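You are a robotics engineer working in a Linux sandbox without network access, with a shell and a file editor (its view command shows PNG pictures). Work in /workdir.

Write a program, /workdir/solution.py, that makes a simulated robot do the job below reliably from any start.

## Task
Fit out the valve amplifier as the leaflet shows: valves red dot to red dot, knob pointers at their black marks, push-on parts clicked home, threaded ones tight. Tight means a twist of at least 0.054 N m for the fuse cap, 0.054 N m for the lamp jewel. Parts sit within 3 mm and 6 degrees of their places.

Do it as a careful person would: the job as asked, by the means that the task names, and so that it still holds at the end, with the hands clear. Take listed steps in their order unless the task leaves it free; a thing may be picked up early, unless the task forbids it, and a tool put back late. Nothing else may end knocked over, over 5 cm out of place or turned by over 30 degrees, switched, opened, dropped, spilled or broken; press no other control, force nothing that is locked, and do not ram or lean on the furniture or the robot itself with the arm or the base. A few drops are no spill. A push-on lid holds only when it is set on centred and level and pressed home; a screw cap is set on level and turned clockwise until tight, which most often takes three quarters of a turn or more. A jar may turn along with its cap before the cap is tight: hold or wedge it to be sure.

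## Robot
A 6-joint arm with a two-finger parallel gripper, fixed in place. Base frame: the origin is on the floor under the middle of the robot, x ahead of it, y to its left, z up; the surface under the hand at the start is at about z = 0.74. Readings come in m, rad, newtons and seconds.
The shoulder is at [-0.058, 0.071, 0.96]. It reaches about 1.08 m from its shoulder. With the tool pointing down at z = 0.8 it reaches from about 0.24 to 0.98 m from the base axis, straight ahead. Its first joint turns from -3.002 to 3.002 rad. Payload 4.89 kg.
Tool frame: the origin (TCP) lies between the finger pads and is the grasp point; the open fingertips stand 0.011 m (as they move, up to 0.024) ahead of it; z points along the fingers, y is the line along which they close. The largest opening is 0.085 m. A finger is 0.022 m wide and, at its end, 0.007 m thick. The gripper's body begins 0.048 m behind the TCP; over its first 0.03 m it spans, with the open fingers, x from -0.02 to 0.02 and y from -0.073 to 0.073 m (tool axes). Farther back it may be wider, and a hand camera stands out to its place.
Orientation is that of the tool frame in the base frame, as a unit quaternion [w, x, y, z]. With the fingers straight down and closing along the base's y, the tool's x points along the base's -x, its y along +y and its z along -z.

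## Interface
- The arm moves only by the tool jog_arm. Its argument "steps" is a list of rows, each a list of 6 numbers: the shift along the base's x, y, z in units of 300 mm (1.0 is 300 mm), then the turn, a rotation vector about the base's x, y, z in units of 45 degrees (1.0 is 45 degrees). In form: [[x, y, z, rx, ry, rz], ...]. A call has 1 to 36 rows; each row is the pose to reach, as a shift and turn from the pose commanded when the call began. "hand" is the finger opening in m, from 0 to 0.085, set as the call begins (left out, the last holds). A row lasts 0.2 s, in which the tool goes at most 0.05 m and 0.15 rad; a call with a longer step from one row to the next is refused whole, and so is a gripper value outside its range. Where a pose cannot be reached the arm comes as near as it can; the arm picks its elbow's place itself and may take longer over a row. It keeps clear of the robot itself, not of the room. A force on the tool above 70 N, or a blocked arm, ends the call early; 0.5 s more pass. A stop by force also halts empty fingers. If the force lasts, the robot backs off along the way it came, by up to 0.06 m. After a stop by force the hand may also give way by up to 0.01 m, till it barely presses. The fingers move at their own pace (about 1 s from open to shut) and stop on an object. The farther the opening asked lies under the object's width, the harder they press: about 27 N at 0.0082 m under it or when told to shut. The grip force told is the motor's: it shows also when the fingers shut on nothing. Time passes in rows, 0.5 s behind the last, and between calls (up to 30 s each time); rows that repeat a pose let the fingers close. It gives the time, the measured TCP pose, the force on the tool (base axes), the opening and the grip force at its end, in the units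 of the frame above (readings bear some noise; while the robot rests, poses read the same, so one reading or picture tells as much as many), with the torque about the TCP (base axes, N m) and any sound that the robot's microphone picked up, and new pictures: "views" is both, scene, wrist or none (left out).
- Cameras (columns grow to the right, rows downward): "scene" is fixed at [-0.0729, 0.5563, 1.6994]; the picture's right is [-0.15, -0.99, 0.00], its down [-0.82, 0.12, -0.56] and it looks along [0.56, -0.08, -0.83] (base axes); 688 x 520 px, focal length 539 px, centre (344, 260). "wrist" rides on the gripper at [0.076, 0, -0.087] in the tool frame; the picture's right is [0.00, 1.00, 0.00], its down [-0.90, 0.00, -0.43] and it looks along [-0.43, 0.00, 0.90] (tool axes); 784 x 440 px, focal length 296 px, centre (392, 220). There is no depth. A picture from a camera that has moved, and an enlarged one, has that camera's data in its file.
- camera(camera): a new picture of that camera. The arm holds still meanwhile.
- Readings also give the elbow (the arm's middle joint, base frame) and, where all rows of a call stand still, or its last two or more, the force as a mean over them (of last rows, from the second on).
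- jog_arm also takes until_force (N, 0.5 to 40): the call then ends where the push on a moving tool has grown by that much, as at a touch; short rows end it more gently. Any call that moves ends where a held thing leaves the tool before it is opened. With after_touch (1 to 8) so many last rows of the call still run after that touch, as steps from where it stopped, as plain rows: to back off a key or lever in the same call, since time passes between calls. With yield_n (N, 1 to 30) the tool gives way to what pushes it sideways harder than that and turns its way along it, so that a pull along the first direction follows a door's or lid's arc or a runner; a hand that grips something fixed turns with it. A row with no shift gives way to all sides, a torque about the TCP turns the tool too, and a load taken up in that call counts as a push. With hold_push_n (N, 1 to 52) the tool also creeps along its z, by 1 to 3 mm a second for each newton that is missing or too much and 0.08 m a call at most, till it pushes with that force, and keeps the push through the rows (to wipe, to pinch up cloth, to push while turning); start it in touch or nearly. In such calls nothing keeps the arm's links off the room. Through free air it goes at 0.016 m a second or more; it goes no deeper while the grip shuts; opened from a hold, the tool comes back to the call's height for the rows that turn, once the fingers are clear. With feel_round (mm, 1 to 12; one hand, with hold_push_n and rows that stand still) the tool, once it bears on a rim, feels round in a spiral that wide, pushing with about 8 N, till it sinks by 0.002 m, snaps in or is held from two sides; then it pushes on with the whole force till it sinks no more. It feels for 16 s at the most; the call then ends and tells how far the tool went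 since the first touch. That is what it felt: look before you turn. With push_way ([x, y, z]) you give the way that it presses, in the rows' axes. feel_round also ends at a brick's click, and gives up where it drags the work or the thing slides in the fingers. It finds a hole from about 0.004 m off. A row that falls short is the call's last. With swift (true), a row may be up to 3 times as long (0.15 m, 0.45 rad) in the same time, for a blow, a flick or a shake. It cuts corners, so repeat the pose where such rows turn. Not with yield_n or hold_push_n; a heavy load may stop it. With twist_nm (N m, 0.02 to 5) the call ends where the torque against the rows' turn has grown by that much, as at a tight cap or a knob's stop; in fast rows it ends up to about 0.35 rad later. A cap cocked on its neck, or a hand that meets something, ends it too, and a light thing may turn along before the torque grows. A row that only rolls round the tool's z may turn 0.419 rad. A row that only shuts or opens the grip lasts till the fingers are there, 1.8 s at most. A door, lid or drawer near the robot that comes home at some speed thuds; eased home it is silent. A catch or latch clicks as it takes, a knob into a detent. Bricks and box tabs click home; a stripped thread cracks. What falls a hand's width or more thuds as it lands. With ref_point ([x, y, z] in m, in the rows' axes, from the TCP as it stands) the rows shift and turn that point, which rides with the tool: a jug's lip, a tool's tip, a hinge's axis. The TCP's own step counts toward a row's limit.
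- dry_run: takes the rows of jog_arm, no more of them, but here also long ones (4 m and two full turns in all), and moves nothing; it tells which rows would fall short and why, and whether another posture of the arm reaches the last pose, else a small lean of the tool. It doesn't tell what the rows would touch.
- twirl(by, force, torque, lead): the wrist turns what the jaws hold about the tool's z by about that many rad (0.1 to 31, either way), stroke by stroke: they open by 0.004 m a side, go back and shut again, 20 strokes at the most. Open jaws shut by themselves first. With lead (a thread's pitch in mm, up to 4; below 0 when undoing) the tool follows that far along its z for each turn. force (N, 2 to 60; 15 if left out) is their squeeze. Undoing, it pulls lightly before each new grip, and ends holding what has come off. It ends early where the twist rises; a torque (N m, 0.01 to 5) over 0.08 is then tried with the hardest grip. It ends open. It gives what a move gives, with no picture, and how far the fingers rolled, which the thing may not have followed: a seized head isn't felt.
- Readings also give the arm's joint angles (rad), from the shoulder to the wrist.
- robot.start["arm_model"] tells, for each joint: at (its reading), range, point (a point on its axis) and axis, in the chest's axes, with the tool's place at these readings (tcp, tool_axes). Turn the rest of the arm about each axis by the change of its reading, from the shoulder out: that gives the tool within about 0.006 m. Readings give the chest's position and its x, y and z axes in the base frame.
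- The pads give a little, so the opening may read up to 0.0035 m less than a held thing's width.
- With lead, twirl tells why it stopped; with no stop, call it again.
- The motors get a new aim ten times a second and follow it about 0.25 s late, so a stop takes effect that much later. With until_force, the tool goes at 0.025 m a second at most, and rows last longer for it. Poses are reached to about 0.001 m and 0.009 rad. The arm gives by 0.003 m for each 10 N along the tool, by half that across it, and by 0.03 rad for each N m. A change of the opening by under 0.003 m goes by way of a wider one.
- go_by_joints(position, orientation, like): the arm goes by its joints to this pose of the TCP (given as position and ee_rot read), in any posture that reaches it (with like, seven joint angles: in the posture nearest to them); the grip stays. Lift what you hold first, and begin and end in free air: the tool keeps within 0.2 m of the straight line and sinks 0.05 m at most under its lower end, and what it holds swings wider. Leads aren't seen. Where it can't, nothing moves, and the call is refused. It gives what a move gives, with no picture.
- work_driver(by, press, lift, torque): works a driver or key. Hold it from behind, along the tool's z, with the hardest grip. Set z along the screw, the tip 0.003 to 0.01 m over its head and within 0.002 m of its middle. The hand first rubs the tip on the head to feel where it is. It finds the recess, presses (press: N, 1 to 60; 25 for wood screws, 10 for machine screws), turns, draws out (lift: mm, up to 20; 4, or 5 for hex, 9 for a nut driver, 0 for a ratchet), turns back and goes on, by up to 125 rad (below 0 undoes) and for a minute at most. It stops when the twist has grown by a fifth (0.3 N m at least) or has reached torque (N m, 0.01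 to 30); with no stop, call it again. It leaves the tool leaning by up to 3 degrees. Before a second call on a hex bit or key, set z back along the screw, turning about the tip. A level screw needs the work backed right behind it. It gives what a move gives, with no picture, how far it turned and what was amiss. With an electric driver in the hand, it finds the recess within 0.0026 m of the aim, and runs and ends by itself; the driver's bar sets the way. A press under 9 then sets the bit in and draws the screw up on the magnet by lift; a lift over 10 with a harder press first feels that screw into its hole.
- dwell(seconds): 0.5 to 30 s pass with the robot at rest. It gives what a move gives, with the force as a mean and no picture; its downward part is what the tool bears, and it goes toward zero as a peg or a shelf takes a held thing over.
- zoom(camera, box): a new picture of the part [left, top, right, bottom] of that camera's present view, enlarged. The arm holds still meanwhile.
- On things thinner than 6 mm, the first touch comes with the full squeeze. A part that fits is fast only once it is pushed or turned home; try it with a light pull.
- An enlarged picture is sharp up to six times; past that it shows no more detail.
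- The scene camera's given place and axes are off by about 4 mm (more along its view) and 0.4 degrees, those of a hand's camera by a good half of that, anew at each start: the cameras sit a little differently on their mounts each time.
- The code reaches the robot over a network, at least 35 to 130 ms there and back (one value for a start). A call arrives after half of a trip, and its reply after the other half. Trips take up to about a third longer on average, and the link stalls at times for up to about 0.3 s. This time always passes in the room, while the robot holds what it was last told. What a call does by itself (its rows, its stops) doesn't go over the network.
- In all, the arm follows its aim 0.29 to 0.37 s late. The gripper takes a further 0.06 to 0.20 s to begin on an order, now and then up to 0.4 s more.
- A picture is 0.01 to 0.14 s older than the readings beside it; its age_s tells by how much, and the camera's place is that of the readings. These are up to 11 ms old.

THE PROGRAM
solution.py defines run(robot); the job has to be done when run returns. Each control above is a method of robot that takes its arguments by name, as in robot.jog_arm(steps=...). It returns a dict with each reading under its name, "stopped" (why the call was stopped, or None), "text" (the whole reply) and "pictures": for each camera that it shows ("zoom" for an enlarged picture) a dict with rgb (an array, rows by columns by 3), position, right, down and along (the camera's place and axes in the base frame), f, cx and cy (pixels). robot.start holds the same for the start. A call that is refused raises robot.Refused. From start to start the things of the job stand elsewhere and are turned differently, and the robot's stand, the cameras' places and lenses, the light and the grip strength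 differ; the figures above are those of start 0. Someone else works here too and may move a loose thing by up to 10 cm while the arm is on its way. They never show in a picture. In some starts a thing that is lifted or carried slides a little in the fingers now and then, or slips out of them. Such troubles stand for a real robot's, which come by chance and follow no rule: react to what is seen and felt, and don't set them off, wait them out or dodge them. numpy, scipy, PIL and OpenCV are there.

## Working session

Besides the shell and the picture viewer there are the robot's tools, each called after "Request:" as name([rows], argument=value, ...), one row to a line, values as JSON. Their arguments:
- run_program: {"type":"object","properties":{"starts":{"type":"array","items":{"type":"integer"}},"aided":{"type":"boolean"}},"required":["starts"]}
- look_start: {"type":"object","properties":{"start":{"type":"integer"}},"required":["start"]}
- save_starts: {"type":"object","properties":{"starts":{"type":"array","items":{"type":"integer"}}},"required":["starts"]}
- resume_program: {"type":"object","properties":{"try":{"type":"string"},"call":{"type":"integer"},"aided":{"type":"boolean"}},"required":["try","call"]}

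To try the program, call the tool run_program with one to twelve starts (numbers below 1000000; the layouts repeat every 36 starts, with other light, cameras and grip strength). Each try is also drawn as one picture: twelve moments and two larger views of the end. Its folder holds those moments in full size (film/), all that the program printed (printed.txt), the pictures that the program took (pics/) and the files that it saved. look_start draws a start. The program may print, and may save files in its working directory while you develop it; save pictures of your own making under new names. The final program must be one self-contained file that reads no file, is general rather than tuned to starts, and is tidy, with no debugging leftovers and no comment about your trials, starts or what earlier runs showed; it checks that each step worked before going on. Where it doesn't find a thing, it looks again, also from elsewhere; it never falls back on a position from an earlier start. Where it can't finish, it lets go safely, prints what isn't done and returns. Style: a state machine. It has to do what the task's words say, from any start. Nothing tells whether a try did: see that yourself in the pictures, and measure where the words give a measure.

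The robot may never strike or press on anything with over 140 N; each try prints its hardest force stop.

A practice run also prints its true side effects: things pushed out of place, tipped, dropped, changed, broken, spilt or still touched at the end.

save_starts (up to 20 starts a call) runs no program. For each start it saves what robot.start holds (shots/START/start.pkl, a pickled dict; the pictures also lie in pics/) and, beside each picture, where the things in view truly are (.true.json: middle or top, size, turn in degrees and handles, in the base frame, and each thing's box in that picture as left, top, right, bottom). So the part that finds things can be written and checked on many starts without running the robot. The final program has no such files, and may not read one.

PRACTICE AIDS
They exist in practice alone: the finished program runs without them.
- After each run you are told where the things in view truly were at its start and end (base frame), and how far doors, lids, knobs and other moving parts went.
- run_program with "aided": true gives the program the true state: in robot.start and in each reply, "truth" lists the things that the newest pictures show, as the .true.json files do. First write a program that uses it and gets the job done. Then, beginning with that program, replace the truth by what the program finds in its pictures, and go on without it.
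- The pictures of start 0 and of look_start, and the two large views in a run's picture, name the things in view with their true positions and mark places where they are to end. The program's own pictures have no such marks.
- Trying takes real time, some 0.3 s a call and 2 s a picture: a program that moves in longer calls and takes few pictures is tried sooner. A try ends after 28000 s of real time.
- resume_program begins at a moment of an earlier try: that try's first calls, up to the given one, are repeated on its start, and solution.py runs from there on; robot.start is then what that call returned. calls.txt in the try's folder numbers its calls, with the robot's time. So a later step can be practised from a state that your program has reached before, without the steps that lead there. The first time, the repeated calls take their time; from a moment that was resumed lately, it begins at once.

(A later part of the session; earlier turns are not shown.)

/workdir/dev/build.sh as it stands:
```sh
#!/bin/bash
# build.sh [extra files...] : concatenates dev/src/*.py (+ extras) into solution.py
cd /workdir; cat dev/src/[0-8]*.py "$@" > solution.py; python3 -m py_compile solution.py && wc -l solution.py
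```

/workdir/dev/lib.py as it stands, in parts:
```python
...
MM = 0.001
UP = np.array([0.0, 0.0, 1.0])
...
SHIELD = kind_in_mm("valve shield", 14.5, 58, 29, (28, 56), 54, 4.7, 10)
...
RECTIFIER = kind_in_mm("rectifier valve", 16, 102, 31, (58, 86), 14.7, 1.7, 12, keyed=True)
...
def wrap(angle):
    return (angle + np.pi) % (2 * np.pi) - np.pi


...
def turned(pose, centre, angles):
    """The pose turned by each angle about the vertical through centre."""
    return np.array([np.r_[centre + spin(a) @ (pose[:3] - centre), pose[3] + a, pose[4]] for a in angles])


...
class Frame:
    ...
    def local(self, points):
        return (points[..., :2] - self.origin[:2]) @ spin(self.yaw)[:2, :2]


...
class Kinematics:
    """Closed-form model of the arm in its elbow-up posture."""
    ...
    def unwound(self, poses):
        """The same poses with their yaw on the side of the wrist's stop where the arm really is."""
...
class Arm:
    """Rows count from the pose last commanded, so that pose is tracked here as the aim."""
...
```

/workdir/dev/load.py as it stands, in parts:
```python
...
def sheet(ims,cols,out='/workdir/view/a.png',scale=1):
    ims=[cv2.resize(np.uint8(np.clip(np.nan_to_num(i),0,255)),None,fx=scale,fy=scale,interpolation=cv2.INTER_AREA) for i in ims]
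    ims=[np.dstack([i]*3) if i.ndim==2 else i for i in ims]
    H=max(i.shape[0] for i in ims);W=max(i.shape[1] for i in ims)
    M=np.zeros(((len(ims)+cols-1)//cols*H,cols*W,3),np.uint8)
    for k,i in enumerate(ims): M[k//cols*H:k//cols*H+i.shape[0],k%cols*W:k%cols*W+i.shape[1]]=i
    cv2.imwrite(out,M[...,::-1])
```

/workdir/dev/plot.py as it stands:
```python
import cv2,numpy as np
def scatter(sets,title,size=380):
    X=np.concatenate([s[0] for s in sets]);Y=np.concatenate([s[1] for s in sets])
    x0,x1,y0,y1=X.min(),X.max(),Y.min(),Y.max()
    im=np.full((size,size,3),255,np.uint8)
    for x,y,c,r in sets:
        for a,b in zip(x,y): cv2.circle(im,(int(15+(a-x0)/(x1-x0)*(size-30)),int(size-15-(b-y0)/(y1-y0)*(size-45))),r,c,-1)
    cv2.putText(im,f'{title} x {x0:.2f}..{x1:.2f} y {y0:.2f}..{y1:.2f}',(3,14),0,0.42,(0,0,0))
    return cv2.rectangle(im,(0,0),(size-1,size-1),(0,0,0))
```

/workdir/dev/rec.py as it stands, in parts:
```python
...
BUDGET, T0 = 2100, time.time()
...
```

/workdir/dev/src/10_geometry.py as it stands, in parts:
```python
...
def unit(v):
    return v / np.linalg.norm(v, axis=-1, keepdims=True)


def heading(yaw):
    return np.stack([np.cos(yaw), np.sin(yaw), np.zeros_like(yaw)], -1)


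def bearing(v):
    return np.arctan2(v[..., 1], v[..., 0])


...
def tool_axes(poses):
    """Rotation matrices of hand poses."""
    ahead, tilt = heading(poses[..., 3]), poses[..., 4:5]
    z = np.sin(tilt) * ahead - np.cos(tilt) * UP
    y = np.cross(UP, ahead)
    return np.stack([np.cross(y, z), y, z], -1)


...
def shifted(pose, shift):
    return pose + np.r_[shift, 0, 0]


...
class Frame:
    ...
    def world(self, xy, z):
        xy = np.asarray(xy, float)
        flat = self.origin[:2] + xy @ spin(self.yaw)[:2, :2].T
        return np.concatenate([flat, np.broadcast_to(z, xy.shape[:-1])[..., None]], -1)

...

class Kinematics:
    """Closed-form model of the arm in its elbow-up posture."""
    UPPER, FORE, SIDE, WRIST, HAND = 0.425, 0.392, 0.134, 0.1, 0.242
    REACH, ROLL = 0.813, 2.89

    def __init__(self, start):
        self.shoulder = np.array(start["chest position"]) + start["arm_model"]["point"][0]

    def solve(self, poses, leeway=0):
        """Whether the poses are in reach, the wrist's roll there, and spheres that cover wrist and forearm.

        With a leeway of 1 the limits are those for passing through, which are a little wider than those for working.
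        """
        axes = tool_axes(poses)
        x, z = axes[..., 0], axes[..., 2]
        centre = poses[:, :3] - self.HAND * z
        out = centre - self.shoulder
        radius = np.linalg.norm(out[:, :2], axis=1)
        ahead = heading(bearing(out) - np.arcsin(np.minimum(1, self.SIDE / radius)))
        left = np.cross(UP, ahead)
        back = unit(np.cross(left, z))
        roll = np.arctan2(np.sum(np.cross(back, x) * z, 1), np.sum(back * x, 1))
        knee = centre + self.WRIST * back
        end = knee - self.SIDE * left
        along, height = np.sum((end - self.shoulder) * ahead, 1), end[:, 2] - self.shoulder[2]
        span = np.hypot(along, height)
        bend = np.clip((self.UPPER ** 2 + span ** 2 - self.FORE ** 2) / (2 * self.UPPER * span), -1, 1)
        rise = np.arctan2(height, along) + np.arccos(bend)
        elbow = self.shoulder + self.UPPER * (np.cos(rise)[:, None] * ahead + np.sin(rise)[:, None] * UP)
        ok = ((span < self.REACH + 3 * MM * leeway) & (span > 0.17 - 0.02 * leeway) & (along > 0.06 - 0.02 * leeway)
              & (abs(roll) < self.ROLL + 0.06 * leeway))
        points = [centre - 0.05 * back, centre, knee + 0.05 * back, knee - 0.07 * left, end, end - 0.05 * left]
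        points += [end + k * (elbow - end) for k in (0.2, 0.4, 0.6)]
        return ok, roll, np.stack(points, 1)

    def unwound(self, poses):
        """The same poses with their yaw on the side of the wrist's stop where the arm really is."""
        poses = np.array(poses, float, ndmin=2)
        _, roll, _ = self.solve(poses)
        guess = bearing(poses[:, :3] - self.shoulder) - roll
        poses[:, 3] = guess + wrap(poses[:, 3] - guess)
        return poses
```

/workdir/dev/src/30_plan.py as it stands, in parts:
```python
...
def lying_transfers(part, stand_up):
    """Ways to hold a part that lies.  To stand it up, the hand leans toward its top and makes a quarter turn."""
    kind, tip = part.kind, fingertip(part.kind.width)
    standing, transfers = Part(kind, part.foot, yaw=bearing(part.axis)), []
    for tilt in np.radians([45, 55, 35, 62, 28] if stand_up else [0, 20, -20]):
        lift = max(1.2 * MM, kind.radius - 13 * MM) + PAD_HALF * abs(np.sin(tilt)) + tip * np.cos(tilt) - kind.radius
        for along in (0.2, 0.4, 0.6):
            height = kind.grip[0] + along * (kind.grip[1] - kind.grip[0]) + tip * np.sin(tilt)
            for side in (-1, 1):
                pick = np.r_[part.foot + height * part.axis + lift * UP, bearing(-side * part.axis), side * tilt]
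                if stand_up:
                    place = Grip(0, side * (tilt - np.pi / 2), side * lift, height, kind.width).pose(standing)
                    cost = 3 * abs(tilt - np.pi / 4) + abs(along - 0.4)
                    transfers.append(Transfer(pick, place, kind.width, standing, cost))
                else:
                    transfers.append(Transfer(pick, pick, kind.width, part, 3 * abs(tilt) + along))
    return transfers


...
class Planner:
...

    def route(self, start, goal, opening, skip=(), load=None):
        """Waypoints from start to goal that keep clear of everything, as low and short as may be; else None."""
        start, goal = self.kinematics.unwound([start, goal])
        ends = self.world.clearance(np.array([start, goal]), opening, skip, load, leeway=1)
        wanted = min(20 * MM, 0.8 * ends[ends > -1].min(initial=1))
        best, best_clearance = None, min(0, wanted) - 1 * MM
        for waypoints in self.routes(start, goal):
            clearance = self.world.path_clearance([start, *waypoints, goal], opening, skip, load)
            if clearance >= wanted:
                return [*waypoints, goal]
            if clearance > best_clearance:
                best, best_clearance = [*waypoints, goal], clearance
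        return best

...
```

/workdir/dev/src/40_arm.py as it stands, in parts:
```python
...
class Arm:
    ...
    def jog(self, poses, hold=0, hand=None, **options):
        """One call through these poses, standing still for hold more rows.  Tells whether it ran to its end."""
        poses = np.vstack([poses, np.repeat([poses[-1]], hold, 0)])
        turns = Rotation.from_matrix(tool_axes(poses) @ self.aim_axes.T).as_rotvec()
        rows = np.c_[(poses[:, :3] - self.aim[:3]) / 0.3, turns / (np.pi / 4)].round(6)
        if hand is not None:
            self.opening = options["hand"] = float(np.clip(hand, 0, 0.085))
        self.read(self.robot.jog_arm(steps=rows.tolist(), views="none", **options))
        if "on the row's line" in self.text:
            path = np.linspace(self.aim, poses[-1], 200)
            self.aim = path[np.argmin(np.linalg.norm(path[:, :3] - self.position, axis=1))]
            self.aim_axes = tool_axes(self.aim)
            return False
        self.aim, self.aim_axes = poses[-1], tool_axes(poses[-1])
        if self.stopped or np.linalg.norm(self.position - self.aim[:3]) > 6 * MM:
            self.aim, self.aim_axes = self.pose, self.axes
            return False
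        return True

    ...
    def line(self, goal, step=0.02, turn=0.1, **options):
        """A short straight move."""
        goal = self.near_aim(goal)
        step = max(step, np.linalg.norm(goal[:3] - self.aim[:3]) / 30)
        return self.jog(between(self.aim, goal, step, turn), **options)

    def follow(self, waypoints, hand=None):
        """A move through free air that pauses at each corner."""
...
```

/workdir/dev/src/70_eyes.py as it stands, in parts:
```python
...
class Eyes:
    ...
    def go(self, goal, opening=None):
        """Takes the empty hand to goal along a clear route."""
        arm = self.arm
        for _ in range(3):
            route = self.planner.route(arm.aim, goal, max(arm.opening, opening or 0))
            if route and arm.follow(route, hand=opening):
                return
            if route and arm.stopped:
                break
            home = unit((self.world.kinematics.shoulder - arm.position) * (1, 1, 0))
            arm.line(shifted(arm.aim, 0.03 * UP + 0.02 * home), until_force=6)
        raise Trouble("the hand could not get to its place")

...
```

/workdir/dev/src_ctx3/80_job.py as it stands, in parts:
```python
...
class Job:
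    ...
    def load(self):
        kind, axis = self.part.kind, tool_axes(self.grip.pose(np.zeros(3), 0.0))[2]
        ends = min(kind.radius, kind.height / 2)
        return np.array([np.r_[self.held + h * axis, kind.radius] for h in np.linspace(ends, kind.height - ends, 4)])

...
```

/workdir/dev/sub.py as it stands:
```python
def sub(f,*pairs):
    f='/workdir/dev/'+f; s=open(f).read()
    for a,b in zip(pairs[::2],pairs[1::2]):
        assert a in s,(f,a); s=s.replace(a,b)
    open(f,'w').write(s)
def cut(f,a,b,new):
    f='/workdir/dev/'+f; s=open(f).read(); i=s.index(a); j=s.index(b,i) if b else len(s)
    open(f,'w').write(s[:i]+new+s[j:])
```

```bash
cd /workdir/dev && cp -r src src_ctx4 && python3 - <<'E'
from sub import *
cut('src/10_geometry.py','class Kinematics:','    def unwound','''class Kinematics:
    """Closed-form model of the arm in its elbow-up posture."""
    UPPER, FORE, SIDE, WRIST, HAND = 0.425, 0.392, 0.134, 0.1, 0.242
    REACH, ROLL = 0.813, 2.89
    MAST = np.array([-0.13, -0.17])  # from the shoulder to the upright of the robot's own stand

    def __init__(self, start):
        self.shoulder = np.array(start["chest position"]) + start["arm_model"]["point"][0]
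        self.barred = []  # places of the wrist that the robot has refused

    def wrist(self, poses):
        return poses[..., :3] - self.HAND * tool_axes(poses)[..., 2]

    def solve(self, poses, leeway=0):
        """Whether the poses are in reach, the wrist's roll there, and spheres that cover wrist and forearm.

        With a leeway of 1 the limits are those for passing through, which are a little wider than those for working.
        """
        axes, centre = tool_axes(poses), self.wrist(poses)
        x, z = axes[..., 0], axes[..., 2]
        radius, hand_radius = (np.linalg.norm((p - self.shoulder)[:, :2], axis=1) for p in (centre, poses[:, :3]))
        ahead = heading(bearing(centre - self.shoulder) - np.arcsin(np.minimum(1, self.SIDE / radius)))
        left = np.cross(UP, ahead)
        back = unit(np.cross(left, z))
        roll = np.arctan2(np.sum(np.cross(back, x) * z, 1), np.sum(back * x, 1))
        knee = centre + self.WRIST * back
        end = knee - self.SIDE * left
        along, height = np.sum((end - self.shoulder) * ahead, 1), end[:, 2] - self.shoulder[2]
        span = np.hypot(along, height)
        bend = np.clip((self.UPPER ** 2 + span ** 2 - self.FORE ** 2) / (2 * self.UPPER * span), -1, 1)
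        rise = np.arctan2(height, along) + np.arccos(bend)
        elbow = self.shoulder + self.UPPER * (np.cos(rise)[:, None] * ahead + np.sin(rise)[:, None] * UP)
        links = np.stack([centre - 0.05 * back, centre, knee + 0.05 * back, knee - 0.07 * left, end, end - 0.05 * left,
                          *(end + k * (elbow - end) for k in (0.2, 0.4, 0.6, 0.8, 1)),
                          elbow + 0.07 * left, elbow + 0.14 * left], 1)
        off_mast = np.linalg.norm((links - self.shoulder)[..., :2] - self.MAST, axis=2).min(1)
        off_body = np.min([off_mast - 0.09, span - 0.19, radius - 0.3, hand_radius - 0.3, self.UPPER * np.cos(rise) + 0.12,
                           *(np.linalg.norm(centre - place, axis=1) - 0.03 for place in self.barred)], 0)
        ok = (span < self.REACH + 3 * MM * leeway) & (off_body > 6 * MM * (1 - leeway))
        return ok & (abs(roll) < self.ROLL + 0.06 * leeway), roll, links[:, :9]

''')
sub('src/40_arm.py','''        if "on the row's line" in self.text:''','''        if "meet the robot's body" in self.text:
            self.kinematics.barred.append(self.kinematics.wrist(self.pose))
        if "on the row's line" in self.text:''')
sub('src/70_eyes.py','''        for _ in range(3):
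            route = self.planner.route(arm.aim, goal, max(arm.opening, opening or 0))
            if route and arm.follow(route, hand=opening):
                return
            if route and arm.stopped:
                break
            home = unit((self.world.kinematics.shoulder - arm.position) * (1, 1, 0))
            arm.line(shifted(arm.aim, 0.03 * UP + 0.02 * home), until_force=6)
''','''        for _ in range(4):
            route = self.planner.route(arm.aim, goal, max(arm.opening, opening or 0))
            if route and arm.follow(route, hand=opening):
                return
            if route and arm.stopped:
                break
            arm.line(shifted(arm.aim, 0.04 * unit(self.planner.roomy_place() - arm.position)), until_force=6)
''')
sub('src/30_plan.py','''    def route(self''','''    def roomy_place(self):
        """A point high over the table where the arm is far from all its limits."""
        shoulder = self.kinematics.shoulder
        return shoulder + 0.58 * heading(bearing(self.world.table.origin - shoulder)) + 0.2 * UP

    def route(self''')
E
cd .. && dev/build.sh dev/rec.py && cd dev && (python3 plan_test.py $(seq 0 17) > /tmp/p1.txt & python3 plan_test.py $(seq 18 35) > /tmp/p2.txt; wait; cat /tmp/p1.txt /tmp/p2.txt)
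```

```text
1730 solution.py
0 5s smv:8 smv:8 vas:8 pok:-8 pok:16 (pok)
1 6s rev:stand (glf) pok:stage pok:-8
2 6s smv:8 smv:8 vas:8 (glf) pok:-32
3 6s rev:stand (glf)
4 7s smv:-8 ouv:16 (glf) fuc:-24 pok:stage
5 7s (glf) pok:stage pok:16
6 7s ouv:8 rev:stand fuc:16 (pok)
7 8s smv:16 smv:stand vas:16 rev:stand (glf) pok:stage pok:-32
8 7s ouv:-40 (glf) pok:stage pok:8
9 7s ouv:8 (glf) fuc:-16 pok:-24
10 7s rev:stand pok:-16
11 7s rev:FLAT rev:stand (glf) pok:-24
12 8s (glf) pok:-16
13 9s smv:8 vas:8 rev:stand (glf) pok:stage pok:16
14 7s smv:8 vas:8 pok:-8
15 8s smv:-8 vas:8 rev:stand (glf) fuc:16 pok:stage pok:16 pok:stage
16 6s (glf) pok:stage pok:8
17 6s vas:8 rev:stand (glf) pok:stage
18 5s (glf) (laj) (pok)
19 6s (glf) fuc:24 laj:16 pok:24
20 6s vas:8 rev:NOPLAN (glf) (laj) pok:-32
21 6s smv:8 smv:-8 (glf) pok:-32 (pok)
22 6s ouv:8 rev:16 (glf) fuc:8 laj:40 pok:8
23 6s vas:NOPLAN (glf)
24 6s ouv:-16 (glf) pok:8
25 6s rev:stand (glf) (laj) pok:stage pok:8 (pok)
26 6s vas:8 ouv:8 (glf) pok:-8 pok:16 tight:hoverpok:2.2 tight:carrypok:2.2 pok:32
27 8s smv:8 ouv:8 (glf) fuc:8 laj:8
28 5s (glf) (fuc) (laj) (pok)
29 6s smv:8 (glf) (fuc) laj:8 pok:8
30 8s (glf) pok:stage
31 6s (glf) fuc:16 (laj)
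32 7s vas:8 rev:FLAT tight:hoverrev:3.0 rev:stand (glf) pok:8 pok:stage pok:stage pok:-8
33 7s smv:16 ouv:16 rev:24 (glf) fuc:16 laj:48 pok:stage
34 6s ouv:8 rev:stand rev:24 laj:24
35 6s rev:stand rev:8 (glf) tight:hoverpok:2.3 tight:carrypok:2.3 pok:32
```

```bash
cd /workdir/dev && python3 - <<'E'
from layout import *
import glob
for s in (20,23):
    w=world(s); S=w.kinematics.shoulder
    print(s,'table',w.table.origin,np.degrees(w.table.yaw),'chassis',w.chassis.origin,np.degrees(w.chassis.yaw))
    for p in w.parts:
        if p.kind in (RECTIFIER,SHIELD): print('  ',p.kind.name,np.round(p.middle,3),np.round(p.axis,2),'r',np.linalg.norm((p.middle-S)[:2]).round(3),'b',np.degrees(bearing(p.middle-S)).round(),'table',w.table.local(p.middle).round(3))
rs=[]
for s in range(36):
    w=world(s); S=w.kinematics.shoulder
    r=[np.linalg.norm((p.middle-S)[:2]) for p in w.parts]; b=[np.degrees(bearing(p.middle-S)) for p in w.parts]
    print(s,np.round(min(r),2),round(min(b)),round(max(b)),'edge',round(-w.table.local(S)[0]-0.3,2),end=' | ')
E
```

```text
20 table [ 0.37007272 -0.45121998  0.74      ] -45.0 chassis [ 0.272 -0.375  0.805] -113.0
   valve shield [ 0.573 -0.103  0.769] [0. 0. 1.] r 0.523 b -11.0 table [-0.103  0.39 ]
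   valve shield [ 0.49  -0.022  0.769] [0. 0. 1.] r 0.43 b -3.0 table [-0.219  0.388]
   valve shield [ 0.401 -0.102  0.769] [0. 0. 1.] r 0.356 b -17.0 table [-0.225  0.269]
   rectifier valve [-0.008 -0.561  0.756] [-0.68  0.73  0.  ] r 0.565 b -97.0 table [-0.19  -0.345]
23 table [ 0.54375005 -0.41624999  0.74      ] 0.0 chassis [ 0.518 -0.432  0.805] -90.0
   valve shield [ 0.349 -0.261  0.769] [0. 0. 1.] r 0.389 b -42.0 table [-0.195  0.155]
   valve shield [ 0.441 -0.087  0.769] [0. 0. 1.] r 0.391 b -13.0 table [-0.103  0.329]
   valve shield [ 0.308 -0.102  0.769] [0. 0. 1.] r 0.268 b -22.0 table [-0.236  0.314]
   rectifier valve [ 0.4   -0.687  0.797] [0. 0. 1.] r 0.766 b -64.0 table [-0.144 -0.271]
0 0.57 6 80 edge 0.41 | 1 0.53 -77 -6 edge 0.45 | 2 0.49 -31 36 edge 0.43 | 3 0.45 -95 -15 edge 0.35 | 4 0.5 -57 20 edge 0.38 | 5 0.4 -4 58 edge 0.34 | 6 0.51 5 80 edge 0.44 | 7 0.52 -38 34 edge 0.44 | 8 0.61 -45 15 edge 0.52 | 9 0.59 6 72 edge 0.49 | 10 0.45 -80 -1 edge 0.33 | 11 0.38 -86 -4 edge 0.34 | 12 0.5 6 83 edge 0.39 | 13 0.53 46 110 edge 0.43 | 14 0.53 11 80 edge 0.44 | 15 0.39 -61 11 edge 0.28 | 16 0.48 -73 -4 edge 0.4 | 17 0.61 -37 31 edge 0.53 | 18 0.43 -73 -2 edge 0.34 | 19 0.54 -33 29 edge 0.47 | 20 0.36 -99 -3 edge 0.24 | 21 0.42 -90 -13 edge 0.34 | 22 0.54 -51 24 edge 0.42 | 23 0.27 -72 -13 edge 0.18 | 24 0.44 1 86 edge 0.39 | 25 0.54 -38 29 edge 0.43 | 26 0.58 8 82 edge 0.44 | 27 0.55 -37 25 edge 0.48 | 28 0.46 -84 -4 edge 0.34 | 29 0.53 -39 25 edge 0.47 | 30 0.5 -5 64 edge 0.39 | 31 0.4 -98 -15 edge 0.27 | 32 0.47 -37 43 edge 0.43 | 33 0.61 14 68 edge 0.54 | 34 0.55 -38 32 edge 0.44 | 35 0.41 -77 0 edge 0.35 | 
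```

```bash
cd /workdir && cat > dev/expD.py <<'E'
def run(robot):
    import pickle
    kin = Kinematics(robot.start); arm = Arm(robot, kin); S = kin.shoulder
    rng = np.random.default_rng(7 + int(abs(robot.start['position'][0] * 1e4 + robot.start['force'][0] * 1e3 + robot.start['pictures']['wrist']['f'] * 100)))
    b0 = bearing(arm.position - S)
    arm.follow([np.r_[S[:2] + 0.55 * heading(b0)[:2], 1.15, arm.aim[3:]]], hand=0.04)
    arm.follow(kin.unwound(np.r_[arm.aim[:3], b0, 0]))
    out = []
    for k in range(900):
        z, yaw, tilt = rng.uniform(0.76, 1.25) if k % 2 else rng.uniform(0.76, 0.9), rng.uniform(-2.3, 2.3), np.clip(rng.normal(0, 0.45), -0.95, 0.95)
        mode = k % 3
        if mode == 0:
            b, r0 = rng.uniform(-1.5, 2.0), 0.46 + 0.2 * np.sin(tilt) * np.cos(yaw) + 0.3 * max(0, z - 1)
        elif mode == 1:
            b, r0 = -1.25, rng.uniform(0.3, 0.85 - 0.4 * (z - 0.76)) + 0.2 * np.sin(tilt) * np.cos(yaw)
        else:
            b, r0 = rng.uniform(-1.5, 2.1), 0.42 + 0.2 * np.sin(tilt) * np.cos(yaw); z = rng.uniform(0.76, 0.86)
        arc = [np.r_[S[:2] + 0.55 * heading(c)[:2], 1.1, c, 0] for c in np.linspace(b0, b, 6)[1:]]
        first = np.r_[S[:2] + r0 * heading(b)[:2], z, b + yaw, tilt]
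        sweep = turned(first, S, -0.028 * np.arange(1, 30)) if mode == 1 else [shifted(first, -0.009 * i * heading(b)) for i in range(1, 30)]
        poses = np.vstack([arc, (arc[-1] + first) / 2, first, sweep])
        if abs(kin.solve(poses)[1]).max() > 2.9: continue
        turns = Rotation.from_matrix(tool_axes(poses) @ arm.aim_axes.T).as_rotvec()
        rows = np.c_[(poses[:, :3] - arm.aim[:3]) / 0.3, turns / (np.pi / 4)].round(6)
        try:
            r = robot.dry_run(steps=rows.tolist()); out.append((poses, r['text']))
        except robot.Refused as e:
            out.append((poses, 'REFUSED ' + str(e)))
        if time.time() - T0 > 420: break
    pickle.dump(dict(out=out, S=S), open('dry.pkl', 'wb'))
    print(len(out))
E
dev/build.sh dev/rec.py dev/expD.py
```

```text
1761 solution.py
```

Request:
run_program(starts=[20,23], aided=true)

```text
start 20: the program ran to its end; ended at 54 s after 644 calls; force stops 0; side effects: none; picture: runs/019_start20/film.png
truly, at the start (base frame, m): amplifier chassis middle [0.272, -0.375, 0.805], turned -113.0 degrees; small valve middle [0.489, -0.137, 0.766], turned 93.0 degrees; valve shield middle [0.573, -0.103, 0.769], turned 99.0 degrees; small valve middle [0.477, -0.206, 0.779], turned -175.0 degrees; valve shield middle [0.49, -0.022, 0.769], turned 82.0 degrees; small valve middle [0.542, -0.197, 0.766], turned -76.0 degrees; valve shield middle [0.401, -0.102, 0.769], turned -67.0 degrees; output valve middle [0.182, -0.7, 0.788], turned -158.0 degrees; output valve middle [0.231, -0.738, 0.788], turned -83.0 degrees; rectifier valve middle [-0.008, -0.561, 0.756], turned -137.0 degrees; pointer knob middle [-0.008, -0.685, 0.748], turned 27.0 degrees; pointer knob middle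 [0.071, -0.76, 0.748], turned -176.0 degrees; pointer knob middle [-0.035, -0.63, 0.748], turned -63.0 degrees; fuse cap middle [0.456, -0.632, 0.751], turned 164.0 degrees; leaflet middle [0.677, -0.391, 0.873], turned -140.0 degrees; valve holder middle [0.491, -0.22, 0.753], turned -135.0 degrees
truly, at the end (base frame, m): amplifier chassis middle [0.272, -0.375, 0.805], turned -113.0 degrees; small valve middle [0.489, -0.137, 0.766], turned 93.0 degrees; valve shield middle [0.573, -0.103, 0.769], turned 99.0 degrees; small valve middle [0.477, -0.206, 0.779], turned -175.0 degrees; valve shield middle [0.49, -0.022, 0.769], turned 82.0 degrees; small valve middle [0.542, -0.197, 0.766], turned -76.0 degrees; valve shield middle [0.401, -0.102, 0.769], turned -67.0 degrees; output valve middle [0.182, -0.7, 0.788], turned -158.0 degrees; output valve middle [0.231, -0.738, 0.788], turned -83.0 degrees; rectifier valve middle [-0.008, -0.561, 0.756], turned -137.0 degrees; pointer knob middle [-0.008, -0.685, 0.748], turned 27.0 degrees; pointer knob middle [0.071, -0.76, 0.748], turned -176.0 degrees; pointer knob middle [-0.035, -0.63, 0.748], turned -63.0 degrees; fuse cap middle [0.456, -0.632, 0.751], turned 164.0 degrees; lamp jewel middle [0.194, -0.847, 0.749], turned 61.0 degrees; leaflet middle [0.677, -0.391, 0.873], turned -140.0 degrees
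642

start 23: the program ran to its end; ended at 54 s after 698 calls; force stops 0; side effects: none; picture: runs/019_start23/film.png
truly, at the start (base frame, m): amplifier chassis middle [0.518, -0.432, 0.805], turned -90.0 degrees; small valve middle [0.411, -0.154, 0.779], turned -66.0 degrees; valve shield middle [0.349, -0.261, 0.769], turned -104.0 degrees; small valve middle [0.501, -0.11, 0.766], turned 15.0 degrees; valve shield middle [0.441, -0.087, 0.769], turned 159.0 degrees; small valve middle [0.614, -0.165, 0.766], turned 90.0 degrees; valve shield middle [0.308, -0.102, 0.769], turned 90.0 degrees; output valve middle [0.462, -0.691, 0.788], turned -123.0 degrees; output valve middle [0.683, -0.596, 0.782], turned -85.0 degrees; rectifier valve middle [0.4, -0.687, 0.797], turned -78.0 degrees; pointer knob middle [0.391, -0.826, 0.748], turned -157.0 degrees; pointer knob middle [0.313, -0.774, 0.748], turned 158.0 degrees; pointer knob middle [0.446, -0.778, 0.748], turned -132.0 degrees; fuse cap middle [0.311, -0.713, 0.751], turned 46.0 degrees; lamp jewel middle [0.391, -0.311, 0.749], turned -139.0 degrees; leaflet middle [0.734, -0.134, 0.873], turned -90.0 degrees
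truly, at the end (base frame, m): amplifier chassis middle [0.518, -0.432, 0.805], turned -90.0 degrees; small valve middle [0.411, -0.154, 0.779], turned -66.0 degrees; valve shield middle [0.349, -0.261, 0.769], turned -104.0 degrees; small valve middle [0.501, -0.11, 0.766], turned 15.0 degrees; valve shield middle [0.441, -0.087, 0.769], turned 159.0 degrees; small valve middle [0.614, -0.165, 0.766], turned 90.0 degrees; valve shield middle [0.308, -0.102, 0.769], turned 90.0 degrees; output valve middle [0.462, -0.691, 0.788], turned -123.0 degrees; output valve middle [0.683, -0.596, 0.782], turned -85.0 degrees; rectifier valve middle [0.4, -0.687, 0.797], turned -78.0 degrees; pointer knob middle [0.391, -0.826, 0.748], turned -157.0 degrees; pointer knob middle [0.313, -0.774, 0.748], turned 158.0 degrees; pointer knob middle [0.446, -0.778, 0.748], turned -132.0 degrees; fuse cap middle [0.311, -0.713, 0.751], turned 46.0 degrees; lamp jewel middle [0.391, -0.311, 0.749], turned -139.0 degrees; leaflet middle [0.734, -0.134, 0.873], turned -90.0 degrees
696
```

```bash
cd /workdir/dev && cat > t_dry5.py <<'E'
from load import *
from plot import scatter
from scipy.optimize import minimize
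import re,collections
np.set_printoptions(precision=3,suppress=True,linewidth=170)
kin=Kinematics.__new__(Kinematics); kin.barred=[]
bad=[];good=[];last=[];why=collections.Counter()
for f in glob.glob('/workdir/runs/01[89]*/dry.pkl'):
    d=pickle.load(open(f,'rb')); kin.shoulder=S=d['S']
    for poses,t in d['out']:
        if t.startswith('every'): n=36; why['ok']+=1
        elif t.startswith('REF'): why[t[:60]]+=1; continue
        else:
            n=int(re.search(r'row (\d+)',t)[1])-1; w=re.search(r'\(row \d+: ([^;]*)',t)[1]; why[w,n<7]+=1
            if 'body' in w and n>6: bad.append(poses[n]); last.append(poses[n-1])
        good+=list(poses[6:n])
bad,good,last=map(np.array,(bad,good,last))
rad=lambda p:np.linalg.norm((p-S)[...,:2],axis=-1)
def links(P):
    ok,roll,pts=kin.solve(P); centre=pts[:,1]; end=pts[:,4]; elbow=end+(pts[:,6]-end)/0.2
    j1=bearing(centre-S)-np.arcsin(np.minimum(1,0.134/rad(centre))); A=heading(j1); Lf=np.cross(UP,A); ax=tool_axes(P)
    return dict(j1=j1,A=A,L=Lf,centre=centre,end=end,elbow=elbow,span=np.linalg.norm(end-S,axis=1),P=P,along=np.sum((end-S)*A,1),pts=pts,z=ax[...,2],cam=P[:,:3]+ax@np.array([0.08,0,-0.1]),ax=ax)
G,B,LG=links(good),links(bad),links(last)
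def seg(p,a,b):
    d=b-a; t=np.clip(np.sum((p-a)*d,-1)/np.maximum(np.sum(d*d,-1),1e-9),0,1); return np.linalg.norm(a+t[...,None]*d-p,axis=-1)
def mast(k,p):
    f=lambda a,b:seg(p,a[:,:2],b[:,:2])
    return np.stack([f(S+0.138*k['L'],k['elbow']+0.138*k['L']),f(k['elbow'],k['end']),f(k['elbow'],k['elbow']+0.138*k['L']),f(k['end'],k['end']+0.134*k['L']),f(k['centre'],k['P'][:,:3]),f(k['cam'],k['cam'])],1)
if __name__=='__main__':
    print(why,len(bad))
    sel=(B['span']>0.22)&(rad(B['centre'])>0.32)&(rad(bad[:,:3])>0.3)
    Bs={k:v[sel] for k,v in B.items()}; Ls={k:v[sel] for k,v in LG.items()}; print(sel.sum())
    Gs={k:v[(G['j1']<-1.5)|(G['j1']>0.5)] for k,v in G.items()}
    def cost(x):
        b=(mast(Bs,x[:2])-x[2:]).min(1); g=(mast(Gs,x[:2])-x[2:]).min(1)
        return np.sum(np.minimum(np.maximum(b,0),0.02))+np.sum(np.maximum(-g,0))
    best=min((minimize(cost,np.r_[x,y,0.09,0.06,0.07,0.09,0.07,0.05],method='Nelder-Mead',options=dict(maxfev=1200)) for x,y in ((-.05,-.15),(-.07,-.17))),key=lambda r:r.fun)
    x=best.x; print(x,best.fun)
    b=mast(Bs,x[:2])-x[2:]; print(np.percentile(b.min(1),[0,5,25,50,75,90,95,99,100]),np.bincount(b.argmin(1))); g=(mast(Gs,x[:2])-x[2:]).min(1); print(g.min(),(g<0).sum())
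    for i in np.flatnonzero(b.min(1)>0.008): print(Bs['P'][i],round(Bs['j1'][i],2),Bs['elbow'][i],Bs['end'][i],b[i])
    sheet([scatter([(Ls['j1'],Ls[k] if k=='along' else Ls[k][:,2],(0,170,0),2),(Bs['j1'],Bs[k] if k=='along' else Bs[k][:,2],(255,0,0),2)],k,500) for k in ('along','end','elbow')],3)
E
python3 t_dry5.py | head -60
```

```text
Counter({("the arm would meet the robot's body", False): 1594, 'ok': 245, ('joint 6 at its end (1 is at the shoulder)', True): 191, ("the arm would meet the robot's body", True): 57, ('joint 6 at its end (1 is at the shoulder)', False): 30, ('joint 3 at its end (1 is at the shoulder)', False): 1}) 1594
517
[-0.103 -0.182  0.108  0.08   0.079  0.105  0.072  0.024] 3.045178870398981
[-0.016 -0.012 -0.006 -0.001  0.008  0.02   0.033  0.048  0.171] [ 47 350   9 111]
-0.009633025843760523 195
[ 0.302  0.291  1.012 -0.103  0.456] 0.73 [-0.052 -0.1    1.358] [0.214 0.138 1.198] [0.081 0.016 0.017 0.346 0.496 0.541]
[ 0.13   0.293  1.219  0.35  -0.375] 0.75 [-0.04  -0.093  1.363] [0.235 0.162 1.478] [0.085 0.029 0.03  0.377 0.457 0.479]
[ 0.03   0.378  0.942 -0.62  -0.295] 1.08 [-0.    -0.114  1.365] [0.159 0.186 1.169] [0.026 0.043 0.03  0.343 0.48  0.572]
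[ 0.169 -0.324  0.949  0.67   0.622] -1.91 [0.074 0.039 1.383] [-0.04  -0.286  1.197] [0.215 0.014 0.204 0.017 0.207 0.256]
[ 0.031 -0.481  1.207 -0.419 -0.05 ] -1.89 [0.066 0.019 1.385] [-0.054 -0.349  1.449] [0.217 0.018 0.183 0.069 0.255 0.252]
[ 0.165  0.389  1.067 -0.984 -0.168] 0.86 [-0.027 -0.102  1.363] [0.224 0.193 1.301] [0.064 0.03  0.031 0.392 0.538 0.641]
[ 0.182  0.365  1.174 -0.215  0.179] 1.0 [-0.01  -0.111  1.364] [0.199 0.218 1.406] [0.039 0.037 0.031 0.395 0.534 0.575]
[ 0.184  0.384  1.093 -0.802 -0.238] 0.76 [-0.038 -0.094  1.363] [0.244 0.177 1.329] [0.082 0.03  0.031 0.394 0.545 0.63 ]
[ 0.008 -0.449  0.769 -2.436  0.849] -1.72 [ 0.014 -0.308  1.249] [ 0.025 -0.236  0.864] [0.164 0.059 0.093 0.034 0.202 0.254]
[ 0.289  0.222  0.976 -0.767  0.504] 0.71 [-0.046 -0.092  1.361] [0.218 0.137 1.183] [0.089 0.026 0.027 0.347 0.49  0.551]
[ 0.091 -0.57   0.793 -0.585  0.401] -1.92 [-0.007 -0.182  1.338] [-0.079 -0.378  1.006] [0.122 0.01  0.017 0.093 0.282 0.317]
[ 0.043 -0.483  0.915 -1.834  0.33 ] -1.9 [ 0.057 -0.009  1.385] [-0.033 -0.275  1.111] [0.21  0.016 0.157 0.011 0.208 0.239]
[ 0.021 -0.523  0.788 -3.85  -0.   ] -1.9 [ 0.002 -0.166  1.347] [-0.073 -0.384  1.03 ] [0.129 0.014 0.027 0.1   0.29  0.41 ]
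[ 0.186 -0.314  1.206  0.756  0.628] -1.85 [0.082 0.077 1.378] [-0.023 -0.293  1.455] [0.221 0.027 0.239 0.032 0.221 0.27 ]
[ 0.187 -0.311  1.217 -2.12  -0.157] -1.65 [0.071 0.141 1.361] [ 0.042 -0.235  1.47 ] [0.237 0.068 0.288 0.049 0.243 0.308]
[ 0.044 -0.398  1.161 -1.377 -0.109] -1.92 [0.09  0.082 1.376] [-0.043 -0.285  1.411] [0.214 0.012 0.248 0.015 0.189 0.177]
[ 0.246  0.29   1.17   2.59  -0.874] 1.15 [ 0.009 -0.114  1.366] [0.169 0.242 1.34 ] [0.017 0.05  0.029 0.394 0.512 0.562]
[ 0.212  0.317  1.018 -0.74   0.284] 0.93 [-0.013 -0.099  1.367] [0.211 0.203 1.253] [0.059 0.043 0.042 0.391 0.518 0.594]
[ 0.367  0.221  1.137 -0.506  0.617] 0.6 [-0.079 -0.095  1.35 ] [0.242 0.124 1.304] [0.1   0.01  0.011 0.356 0.513 0.564]
[0.301 0.421 1.172 1.056 0.623] 0.65 [-0.065 -0.095  1.355] [0.246 0.141 1.314] [0.094 0.015 0.016 0.37  0.512 0.579]
[ 0.08  -0.42   0.89  -1.075  0.078] -1.88 [0.064 0.012 1.385] [-0.026 -0.268  1.125] [0.217 0.02  0.177 0.011 0.21  0.191]
[ 0.235  0.309  1.038 -0.244  0.804] 1.16 [ 0.011 -0.114  1.367] [0.15  0.207 1.189] [0.016 0.052 0.029 0.352 0.486 0.54 ]
[0.133 0.391 1.114 0.429 0.035] 1.06 [-0.    -0.106  1.367] [0.193 0.235 1.353] [0.037 0.048 0.038 0.404 0.541 0.538]
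[-0.004  0.462  1.188  2.663  0.831] 0.98 [-0.009 -0.102  1.367] [0.21  0.222 1.364] [0.05  0.043 0.04  0.406 0.545 0.599]
[ 0.234  0.311  1.221 -0.501  0.642] 1.09 [ 0.    -0.115  1.365] [0.179 0.23  1.417] [0.024 0.043 0.028 0.391 0.521 0.574]
[0.228 0.341 0.995 0.216 0.2  ] 0.83 [-0.032 -0.101  1.362] [0.213 0.167 1.216] [0.069 0.027 0.028 0.366 0.513 0.53 ]
[0.175 0.404 1.008 1.811 0.305] 0.81 [-0.03  -0.095  1.365] [0.221 0.17  1.222] [0.076 0.034 0.035 0.374 0.521 0.546]
[ 0.037 -0.371  1.224 -0.653 -0.2  ] -1.87 [0.09  0.098 1.373] [-0.023 -0.265  1.468] [0.218 0.021 0.261 0.011 0.163 0.156]
[0.27  0.37  1.053 0.215 0.684] 0.99 [-0.006 -0.101  1.368] [0.185 0.192 1.191] [0.049 0.046 0.042 0.366 0.493 0.558]
[ 0.167 -0.505  0.78  -0.671  0.616] -1.9 [-0.006 -0.19   1.334] [-0.037 -0.282  0.955] [0.125 0.015 0.019 0.015 0.212 0.277]
[-0.049 -0.59   0.981 -3.41   0.455] -1.8 [ 0.027 -0.142  1.359] [-0.055 -0.491  1.2  ] [0.156 0.037 0.057 0.208 0.34  0.446]
[0.233 0.327 1.197 1.098 0.018] 0.71 [-0.049 -0.094  1.36 ] [0.242 0.156 1.437] [0.088 0.023 0.024 0.378 0.533 0.505]
[ 0.122 -0.373  1.09  -2.668 -0.17 ] -1.85 [0.094 0.117 1.367] [-0.015 -0.258  1.34 ] [0.22  0.025 0.279 0.011 0.209 0.3  ]
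[ 0.052 -0.554  1.206  0.714  0.4  ] -1.92 [ 0.015 -0.125  1.364] [-0.114 -0.482  1.464] [0.139 0.011 0.052 0.195 0.33  0.427]
[-0.032 -0.589  0.899 -0.231 -0.064] -1.93 [ 0.006 -0.145  1.356] [-0.108 -0.452  1.14 ] [0.13  0.009 0.036 0.165 0.341 0.366]
[-0.077 -0.501  1.063 -3.417  0.415] -1.91 [ 0.049 -0.032  1.384] [-0.077 -0.389  1.282] [0.192 0.013 0.135 0.104 0.248 0.352]
[ 0.02  -0.399  1.142 -3.411  0.302] -1.83 [0.084 0.092 1.374] [-0.015 -0.287  1.373] [0.223 0.032 0.253 0.033 0.177 0.309]
[-0.055 -0.379  1.171 -3.403  0.807] -1.76 [0.076 0.083 1.377] [ 0.001 -0.3    1.345] [0.228 0.045 0.241 0.053 0.13  0.263]
[ 0.218 -0.273  1.225 -2.276 -0.359] -1.66 [0.073 0.142 1.361] [ 0.038 -0.23   1.481] [0.236 0.065 0.289 0.044 0.235 0.328]
[-0.079 -0.647  1.24  -3.048  0.177] -1.93 [ 0.003 -0.152  1.353] [-0.127 -0.503  1.471] [0.128 0.009 0.031 0.217 0.393 0.448]
[-0.042 -0.654  1.069 -0.583 -0.021] -1.92 [ 0.005 -0.151  1.354] [-0.129 -0.517  1.311] [0.129 0.01  0.033 0.231 0.403 0.405]
[ 0.227 -0.303  1.248 -3.133 -0.2  ] -1.62 [0.068 0.17  1.35 ] [ 0.05  -0.197  1.486] [0.24  0.074 0.312 0.049 0.235 0.383]
[ 0.152 -0.454  1.209  0.336  0.562] -1.9 [0.06  0.    1.385] [-0.066 -0.365  1.45 ] [0.215 0.014 0.166 0.082 0.269 0.319]
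[-0.042 -0.549  0.848 -2.452  0.318] -1.93 [ 0.009 -0.137  1.359] [-0.075 -0.364  1.05 ] [0.133 0.009 0.042 0.079 0.268 0.308]
[ 0.013 -0.658  1.248 -0.377  0.176] -1.91 [ 0.004 -0.156  1.351] [-0.119 -0.503  1.486] [0.13  0.013 0.031 0.217 0.394 0.418]
[ 0.028 -0.741  1.081 -0.966  0.472] -1.92 [ 0.004 -0.155  1.352] [-0.128 -0.515  1.268] [0.129 0.011 0.031 0.229 0.401 0.444]
[-0.006 -0.663  0.924 -1.776  0.743] -1.9 [ 0.003 -0.166  1.347] [-0.075 -0.389  1.034] [0.129 0.014 0.028 0.104 0.274 0.354]
[ 0.052 -0.501  1.217 -1.69   0.071] -1.86 [0.066 0.02  1.385] [-0.045 -0.35   1.451] [0.219 0.024 0.184 0.073 0.268 0.262]
[ 0.002 -0.456  0.77  -1.09  -0.179] -1.92 [ 0.003 -0.157  1.351] [-0.07  -0.355  1.021] [0.128 0.01  0.03  0.071 0.221 0.209]
[-0.104 -0.306  1.005 -0.541 -0.95 ] -1.89 [0.074 0.041 1.383] [-0.032 -0.275  1.175] [0.216 0.017 0.205 0.012 0.052 0.122]
[ 0.143 -0.537  0.893  0.079  0.645] -1.93 [ 0.012 -0.127  1.363] [-0.094 -0.413  1.116] [0.136 0.009 0.049 0.126 0.308 0.361]
[ 0.101 -0.516  1.25  -0.605  0.079] -1.79 [ 0.058 -0.01   1.385] [-0.024 -0.379  1.488] [0.22  0.04  0.157 0.108 0.302 0.29 ]
[ 0.037 -0.537  0.785 -0.272  0.102] -1.91 [-0.002 -0.174  1.343] [-0.079 -0.391  1.026] [0.126 0.012 0.022 0.106 0.295 0.312]
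[-0.008 -0.531  0.901 -1.717 -0.203] -1.93 [ 0.012 -0.128  1.362] [-0.106 -0.441  1.158] [0.136 0.008 0.048 0.154 0.29  0.286]
[-0.126 -0.682  0.816 -3.4    0.483] -1.87 [-0.026 -0.279  1.269] [-0.117 -0.575  1.029] [0.132 0.044 0.045 0.289 0.428 0.514]Traceback (most recent call last):
  File "/workdir/dev/t_dry5.py", line 40, in <module>
    for i in np.flatnonzero(b.min(1)>0.008): print(Bs['P'][i],round(Bs['j1'][i],2),Bs['elbow'][i],Bs['end'][i],b[i])
                                             ~~~~~^^^^^^^^^^^^^^^^^^^^^^^^^^^^^^^^^^^^^^^^^^^^^^^^^^^^^^^^^^^^^^^^^^
BrokenPipeError: [Errno 32] Broken pipe
```

```bash
cd /workdir/dev && cat > t_dry6.py <<'E'
from t_dry5 import *
def F(k):
    e=np.sum((k['elbow']-S)*k['A'],1); m=np.array([-0.07,-0.17])
    hand=np.stack([k['centre'],k['cam'],k['P'][:,:3],k['end']],1)
    return np.stack([k['j1'],e-0.15*np.maximum(k['j1']-1.25,0),k['span'],rad(k['centre']),rad(k['P'][:,:3]),rad(k['cam']),np.linalg.norm(hand[...,:2]-m,axis=2).min(1)],1)
g,b=F(G),F(B)
for th in ([-1.84,-.085,.18,.28,.24,.2,.15],[-1.84,-.085,.18,.3,.24,.24,.15],[-1.84,-.085,.18,.3,.25,.22,.17],[-1.84,-.085,.19,.31,.25,.22,.17]):
    ok=b>th; print(th,'missed',ok.all(1).sum(),'kept',(g>th).all(1).mean().round(3),[int((~ok[:,i]&np.delete(ok,i,1).all(1)).sum()) for i in range(7)])
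for i in np.flatnonzero(ok.all(1)): print(B['P'][i],b[i],round(wrap(B['P'][i][3]-B['j1'][i]),2), round(B['end'][i][2],2))
E
python3 t_dry6.py | head -70
```

```text
[-1.84, -0.085, 0.18, 0.28, 0.24, 0.2, 0.15] missed 17 kept 0.646 [268, 125, 6, 0, 6, 0, 12]
[-1.84, -0.085, 0.18, 0.3, 0.24, 0.24, 0.15] missed 14 kept 0.631 [268, 96, 0, 2, 1, 1, 6]
[-1.84, -0.085, 0.18, 0.3, 0.25, 0.22, 0.17] missed 10 kept 0.617 [257, 98, 0, 2, 2, 0, 8]
[-1.84, -0.085, 0.19, 0.31, 0.25, 0.22, 0.17] missed 10 kept 0.605 [257, 95, 0, 2, 2, 0, 7]
[ 0.141 -0.282  0.764  0.383 -0.889] [-1.108  0.23   0.206  0.331  0.293  0.291  0.221] 1.49 0.93
[-0.049 -0.59   0.981 -3.41   0.455] [-1.8    0.146  0.558  0.619  0.6    0.621  0.321] -1.61 1.2
[ 0.147 -0.278  0.774  0.434 -0.872] [-1.092  0.215  0.197  0.324  0.291  0.289  0.22 ] 1.53 0.94
[ 0.101 -0.516  1.25  -0.605  0.079] [-1.789  0.01   0.655  0.506  0.518  0.467  0.214] 1.18 1.49
[ 0.177 -0.242  0.788 -3.375  0.626] [-1.189  0.088  0.266  0.375  0.269  0.36   0.237] -2.19 1.02
[ 0.022 -0.382  1.175 -3.725  0.53 ] [-1.728 -0.055  0.56   0.454  0.384  0.452  0.18 ] -2.0 1.41
[-0.139 -0.595  0.939 -3.727  0.95 ] [-1.812  0.253  0.623  0.705  0.628  0.672  0.415] -1.92 1.12
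[ 0.283 -0.473  0.798 -1.39   0.95 ] [-1.389  0.316  0.271  0.337  0.523  0.401  0.191] -0.0 0.86
[ 0.229 -0.393  0.786 -2.09   0.95 ] [-1.091  0.308  0.258  0.347  0.428  0.366  0.245] -1.0 0.87
[ 0.103 -0.339  1.232 -1.701 -0.641] [-1.803  0.004  0.65   0.483  0.341  0.337  0.207] 0.1 1.49
```

```bash
cd /workdir/dev && python3 - <<'E'
from sub import *
cut('src/10_geometry.py','        ahead = heading(bearing(centre - self.shoulder)','        left = np.cross(UP, ahead)','''        turn = bearing(centre - self.shoulder) - np.arcsin(np.minimum(1, self.SIDE / radius))
        ahead = heading(turn)
''')
cut('src/10_geometry.py','        elbow = self.shoulder + self.UPPER','    def unwound','''        lean = self.UPPER * np.cos(rise)
        elbow = self.shoulder + lean[:, None] * ahead + self.UPPER * np.sin(rise)[:, None] * UP
        off_mast = [np.linalg.norm((p - self.shoulder)[:, :2] - self.MAST, axis=1) - 0.17 for p in (centre, end)]
        off_mast += [0.3 * (turn + 1.85), lean + 0.085 - 0.15 * np.maximum(turn - 1.25, 0)]  # forearm and elbow
        off_barred = [np.linalg.norm(centre - place, axis=1) - 0.025 for place in self.barred]
        off_body = np.min([span - 0.18, radius - 0.3, hand_radius - 0.25, *off_mast, *off_barred], 0)
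        ok = ((span < self.REACH + 3 * MM * leeway) & (off_body > 5 * MM * (1 - leeway))
              & (abs(roll) < self.ROLL + 0.06 * leeway))
        points = [centre - 0.05 * back, centre, knee + 0.05 * back, knee - 0.07 * left, end, end - 0.05 * left]
        points += [end + k * (elbow - end) for k in (0.2, 0.4, 0.6)]
        return ok, roll, np.stack(points, 1)

''')
sub('src/30_plan.py','else [0, 20, -20]','else [0, 18, -18, 35, -35]')
E
cd .. && dev/build.sh dev/rec.py && cd dev && python3 - <<'E'
from t_dry5 import *
print('missed',kin.solve(bad,1)[0].sum(),kin.solve(bad,0)[0].sum(),'of',len(bad))
E
(python3 plan_test.py $(seq 0 17) > /tmp/p1.txt & python3 plan_test.py $(seq 18 35) > /tmp/p2.txt; wait; cat /tmp/p1.txt /tmp/p2.txt | grep -E "NO|LOOP|FLAT|tight|slow|^23|^31|^3 ")
```

```text
1733 solution.py
missed 10 10 of 1594
3 9s rev:stand (glf) pok:8
11 9s rev:FLAT rev:stand (glf) pok:-24
13 14s smv:8 vas:8 rev:stand (glf) pok:stage slow:carrypok:2 pok:16
20 11s smv:8 vas:8 vas:8 rev:FLAT rev:stand (glf) (laj) pok:-24 pok:stage pok:-8 pok:-8
23 8s vas:16 (glf)
26 8s vas:8 ouv:8 (glf) pok:-8 pok:16 tight:hoverpok:2.2 tight:carrypok:2.2 pok:32
31 7s (glf) fuc:16 (laj)
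32 9s vas:8 rev:FLAT tight:hoverrev:3.0 rev:stand (glf) pok:8 pok:stage pok:stage pok:-8
33 12s smv:16 ouv:16 slow:carryrev:2 rev:24 (glf) fuc:16 laj:48 pok:stage
35 11s rev:stand rev:8 (glf) tight:hoverpok:2.3 tight:carrypok:2.3 pok:32
```

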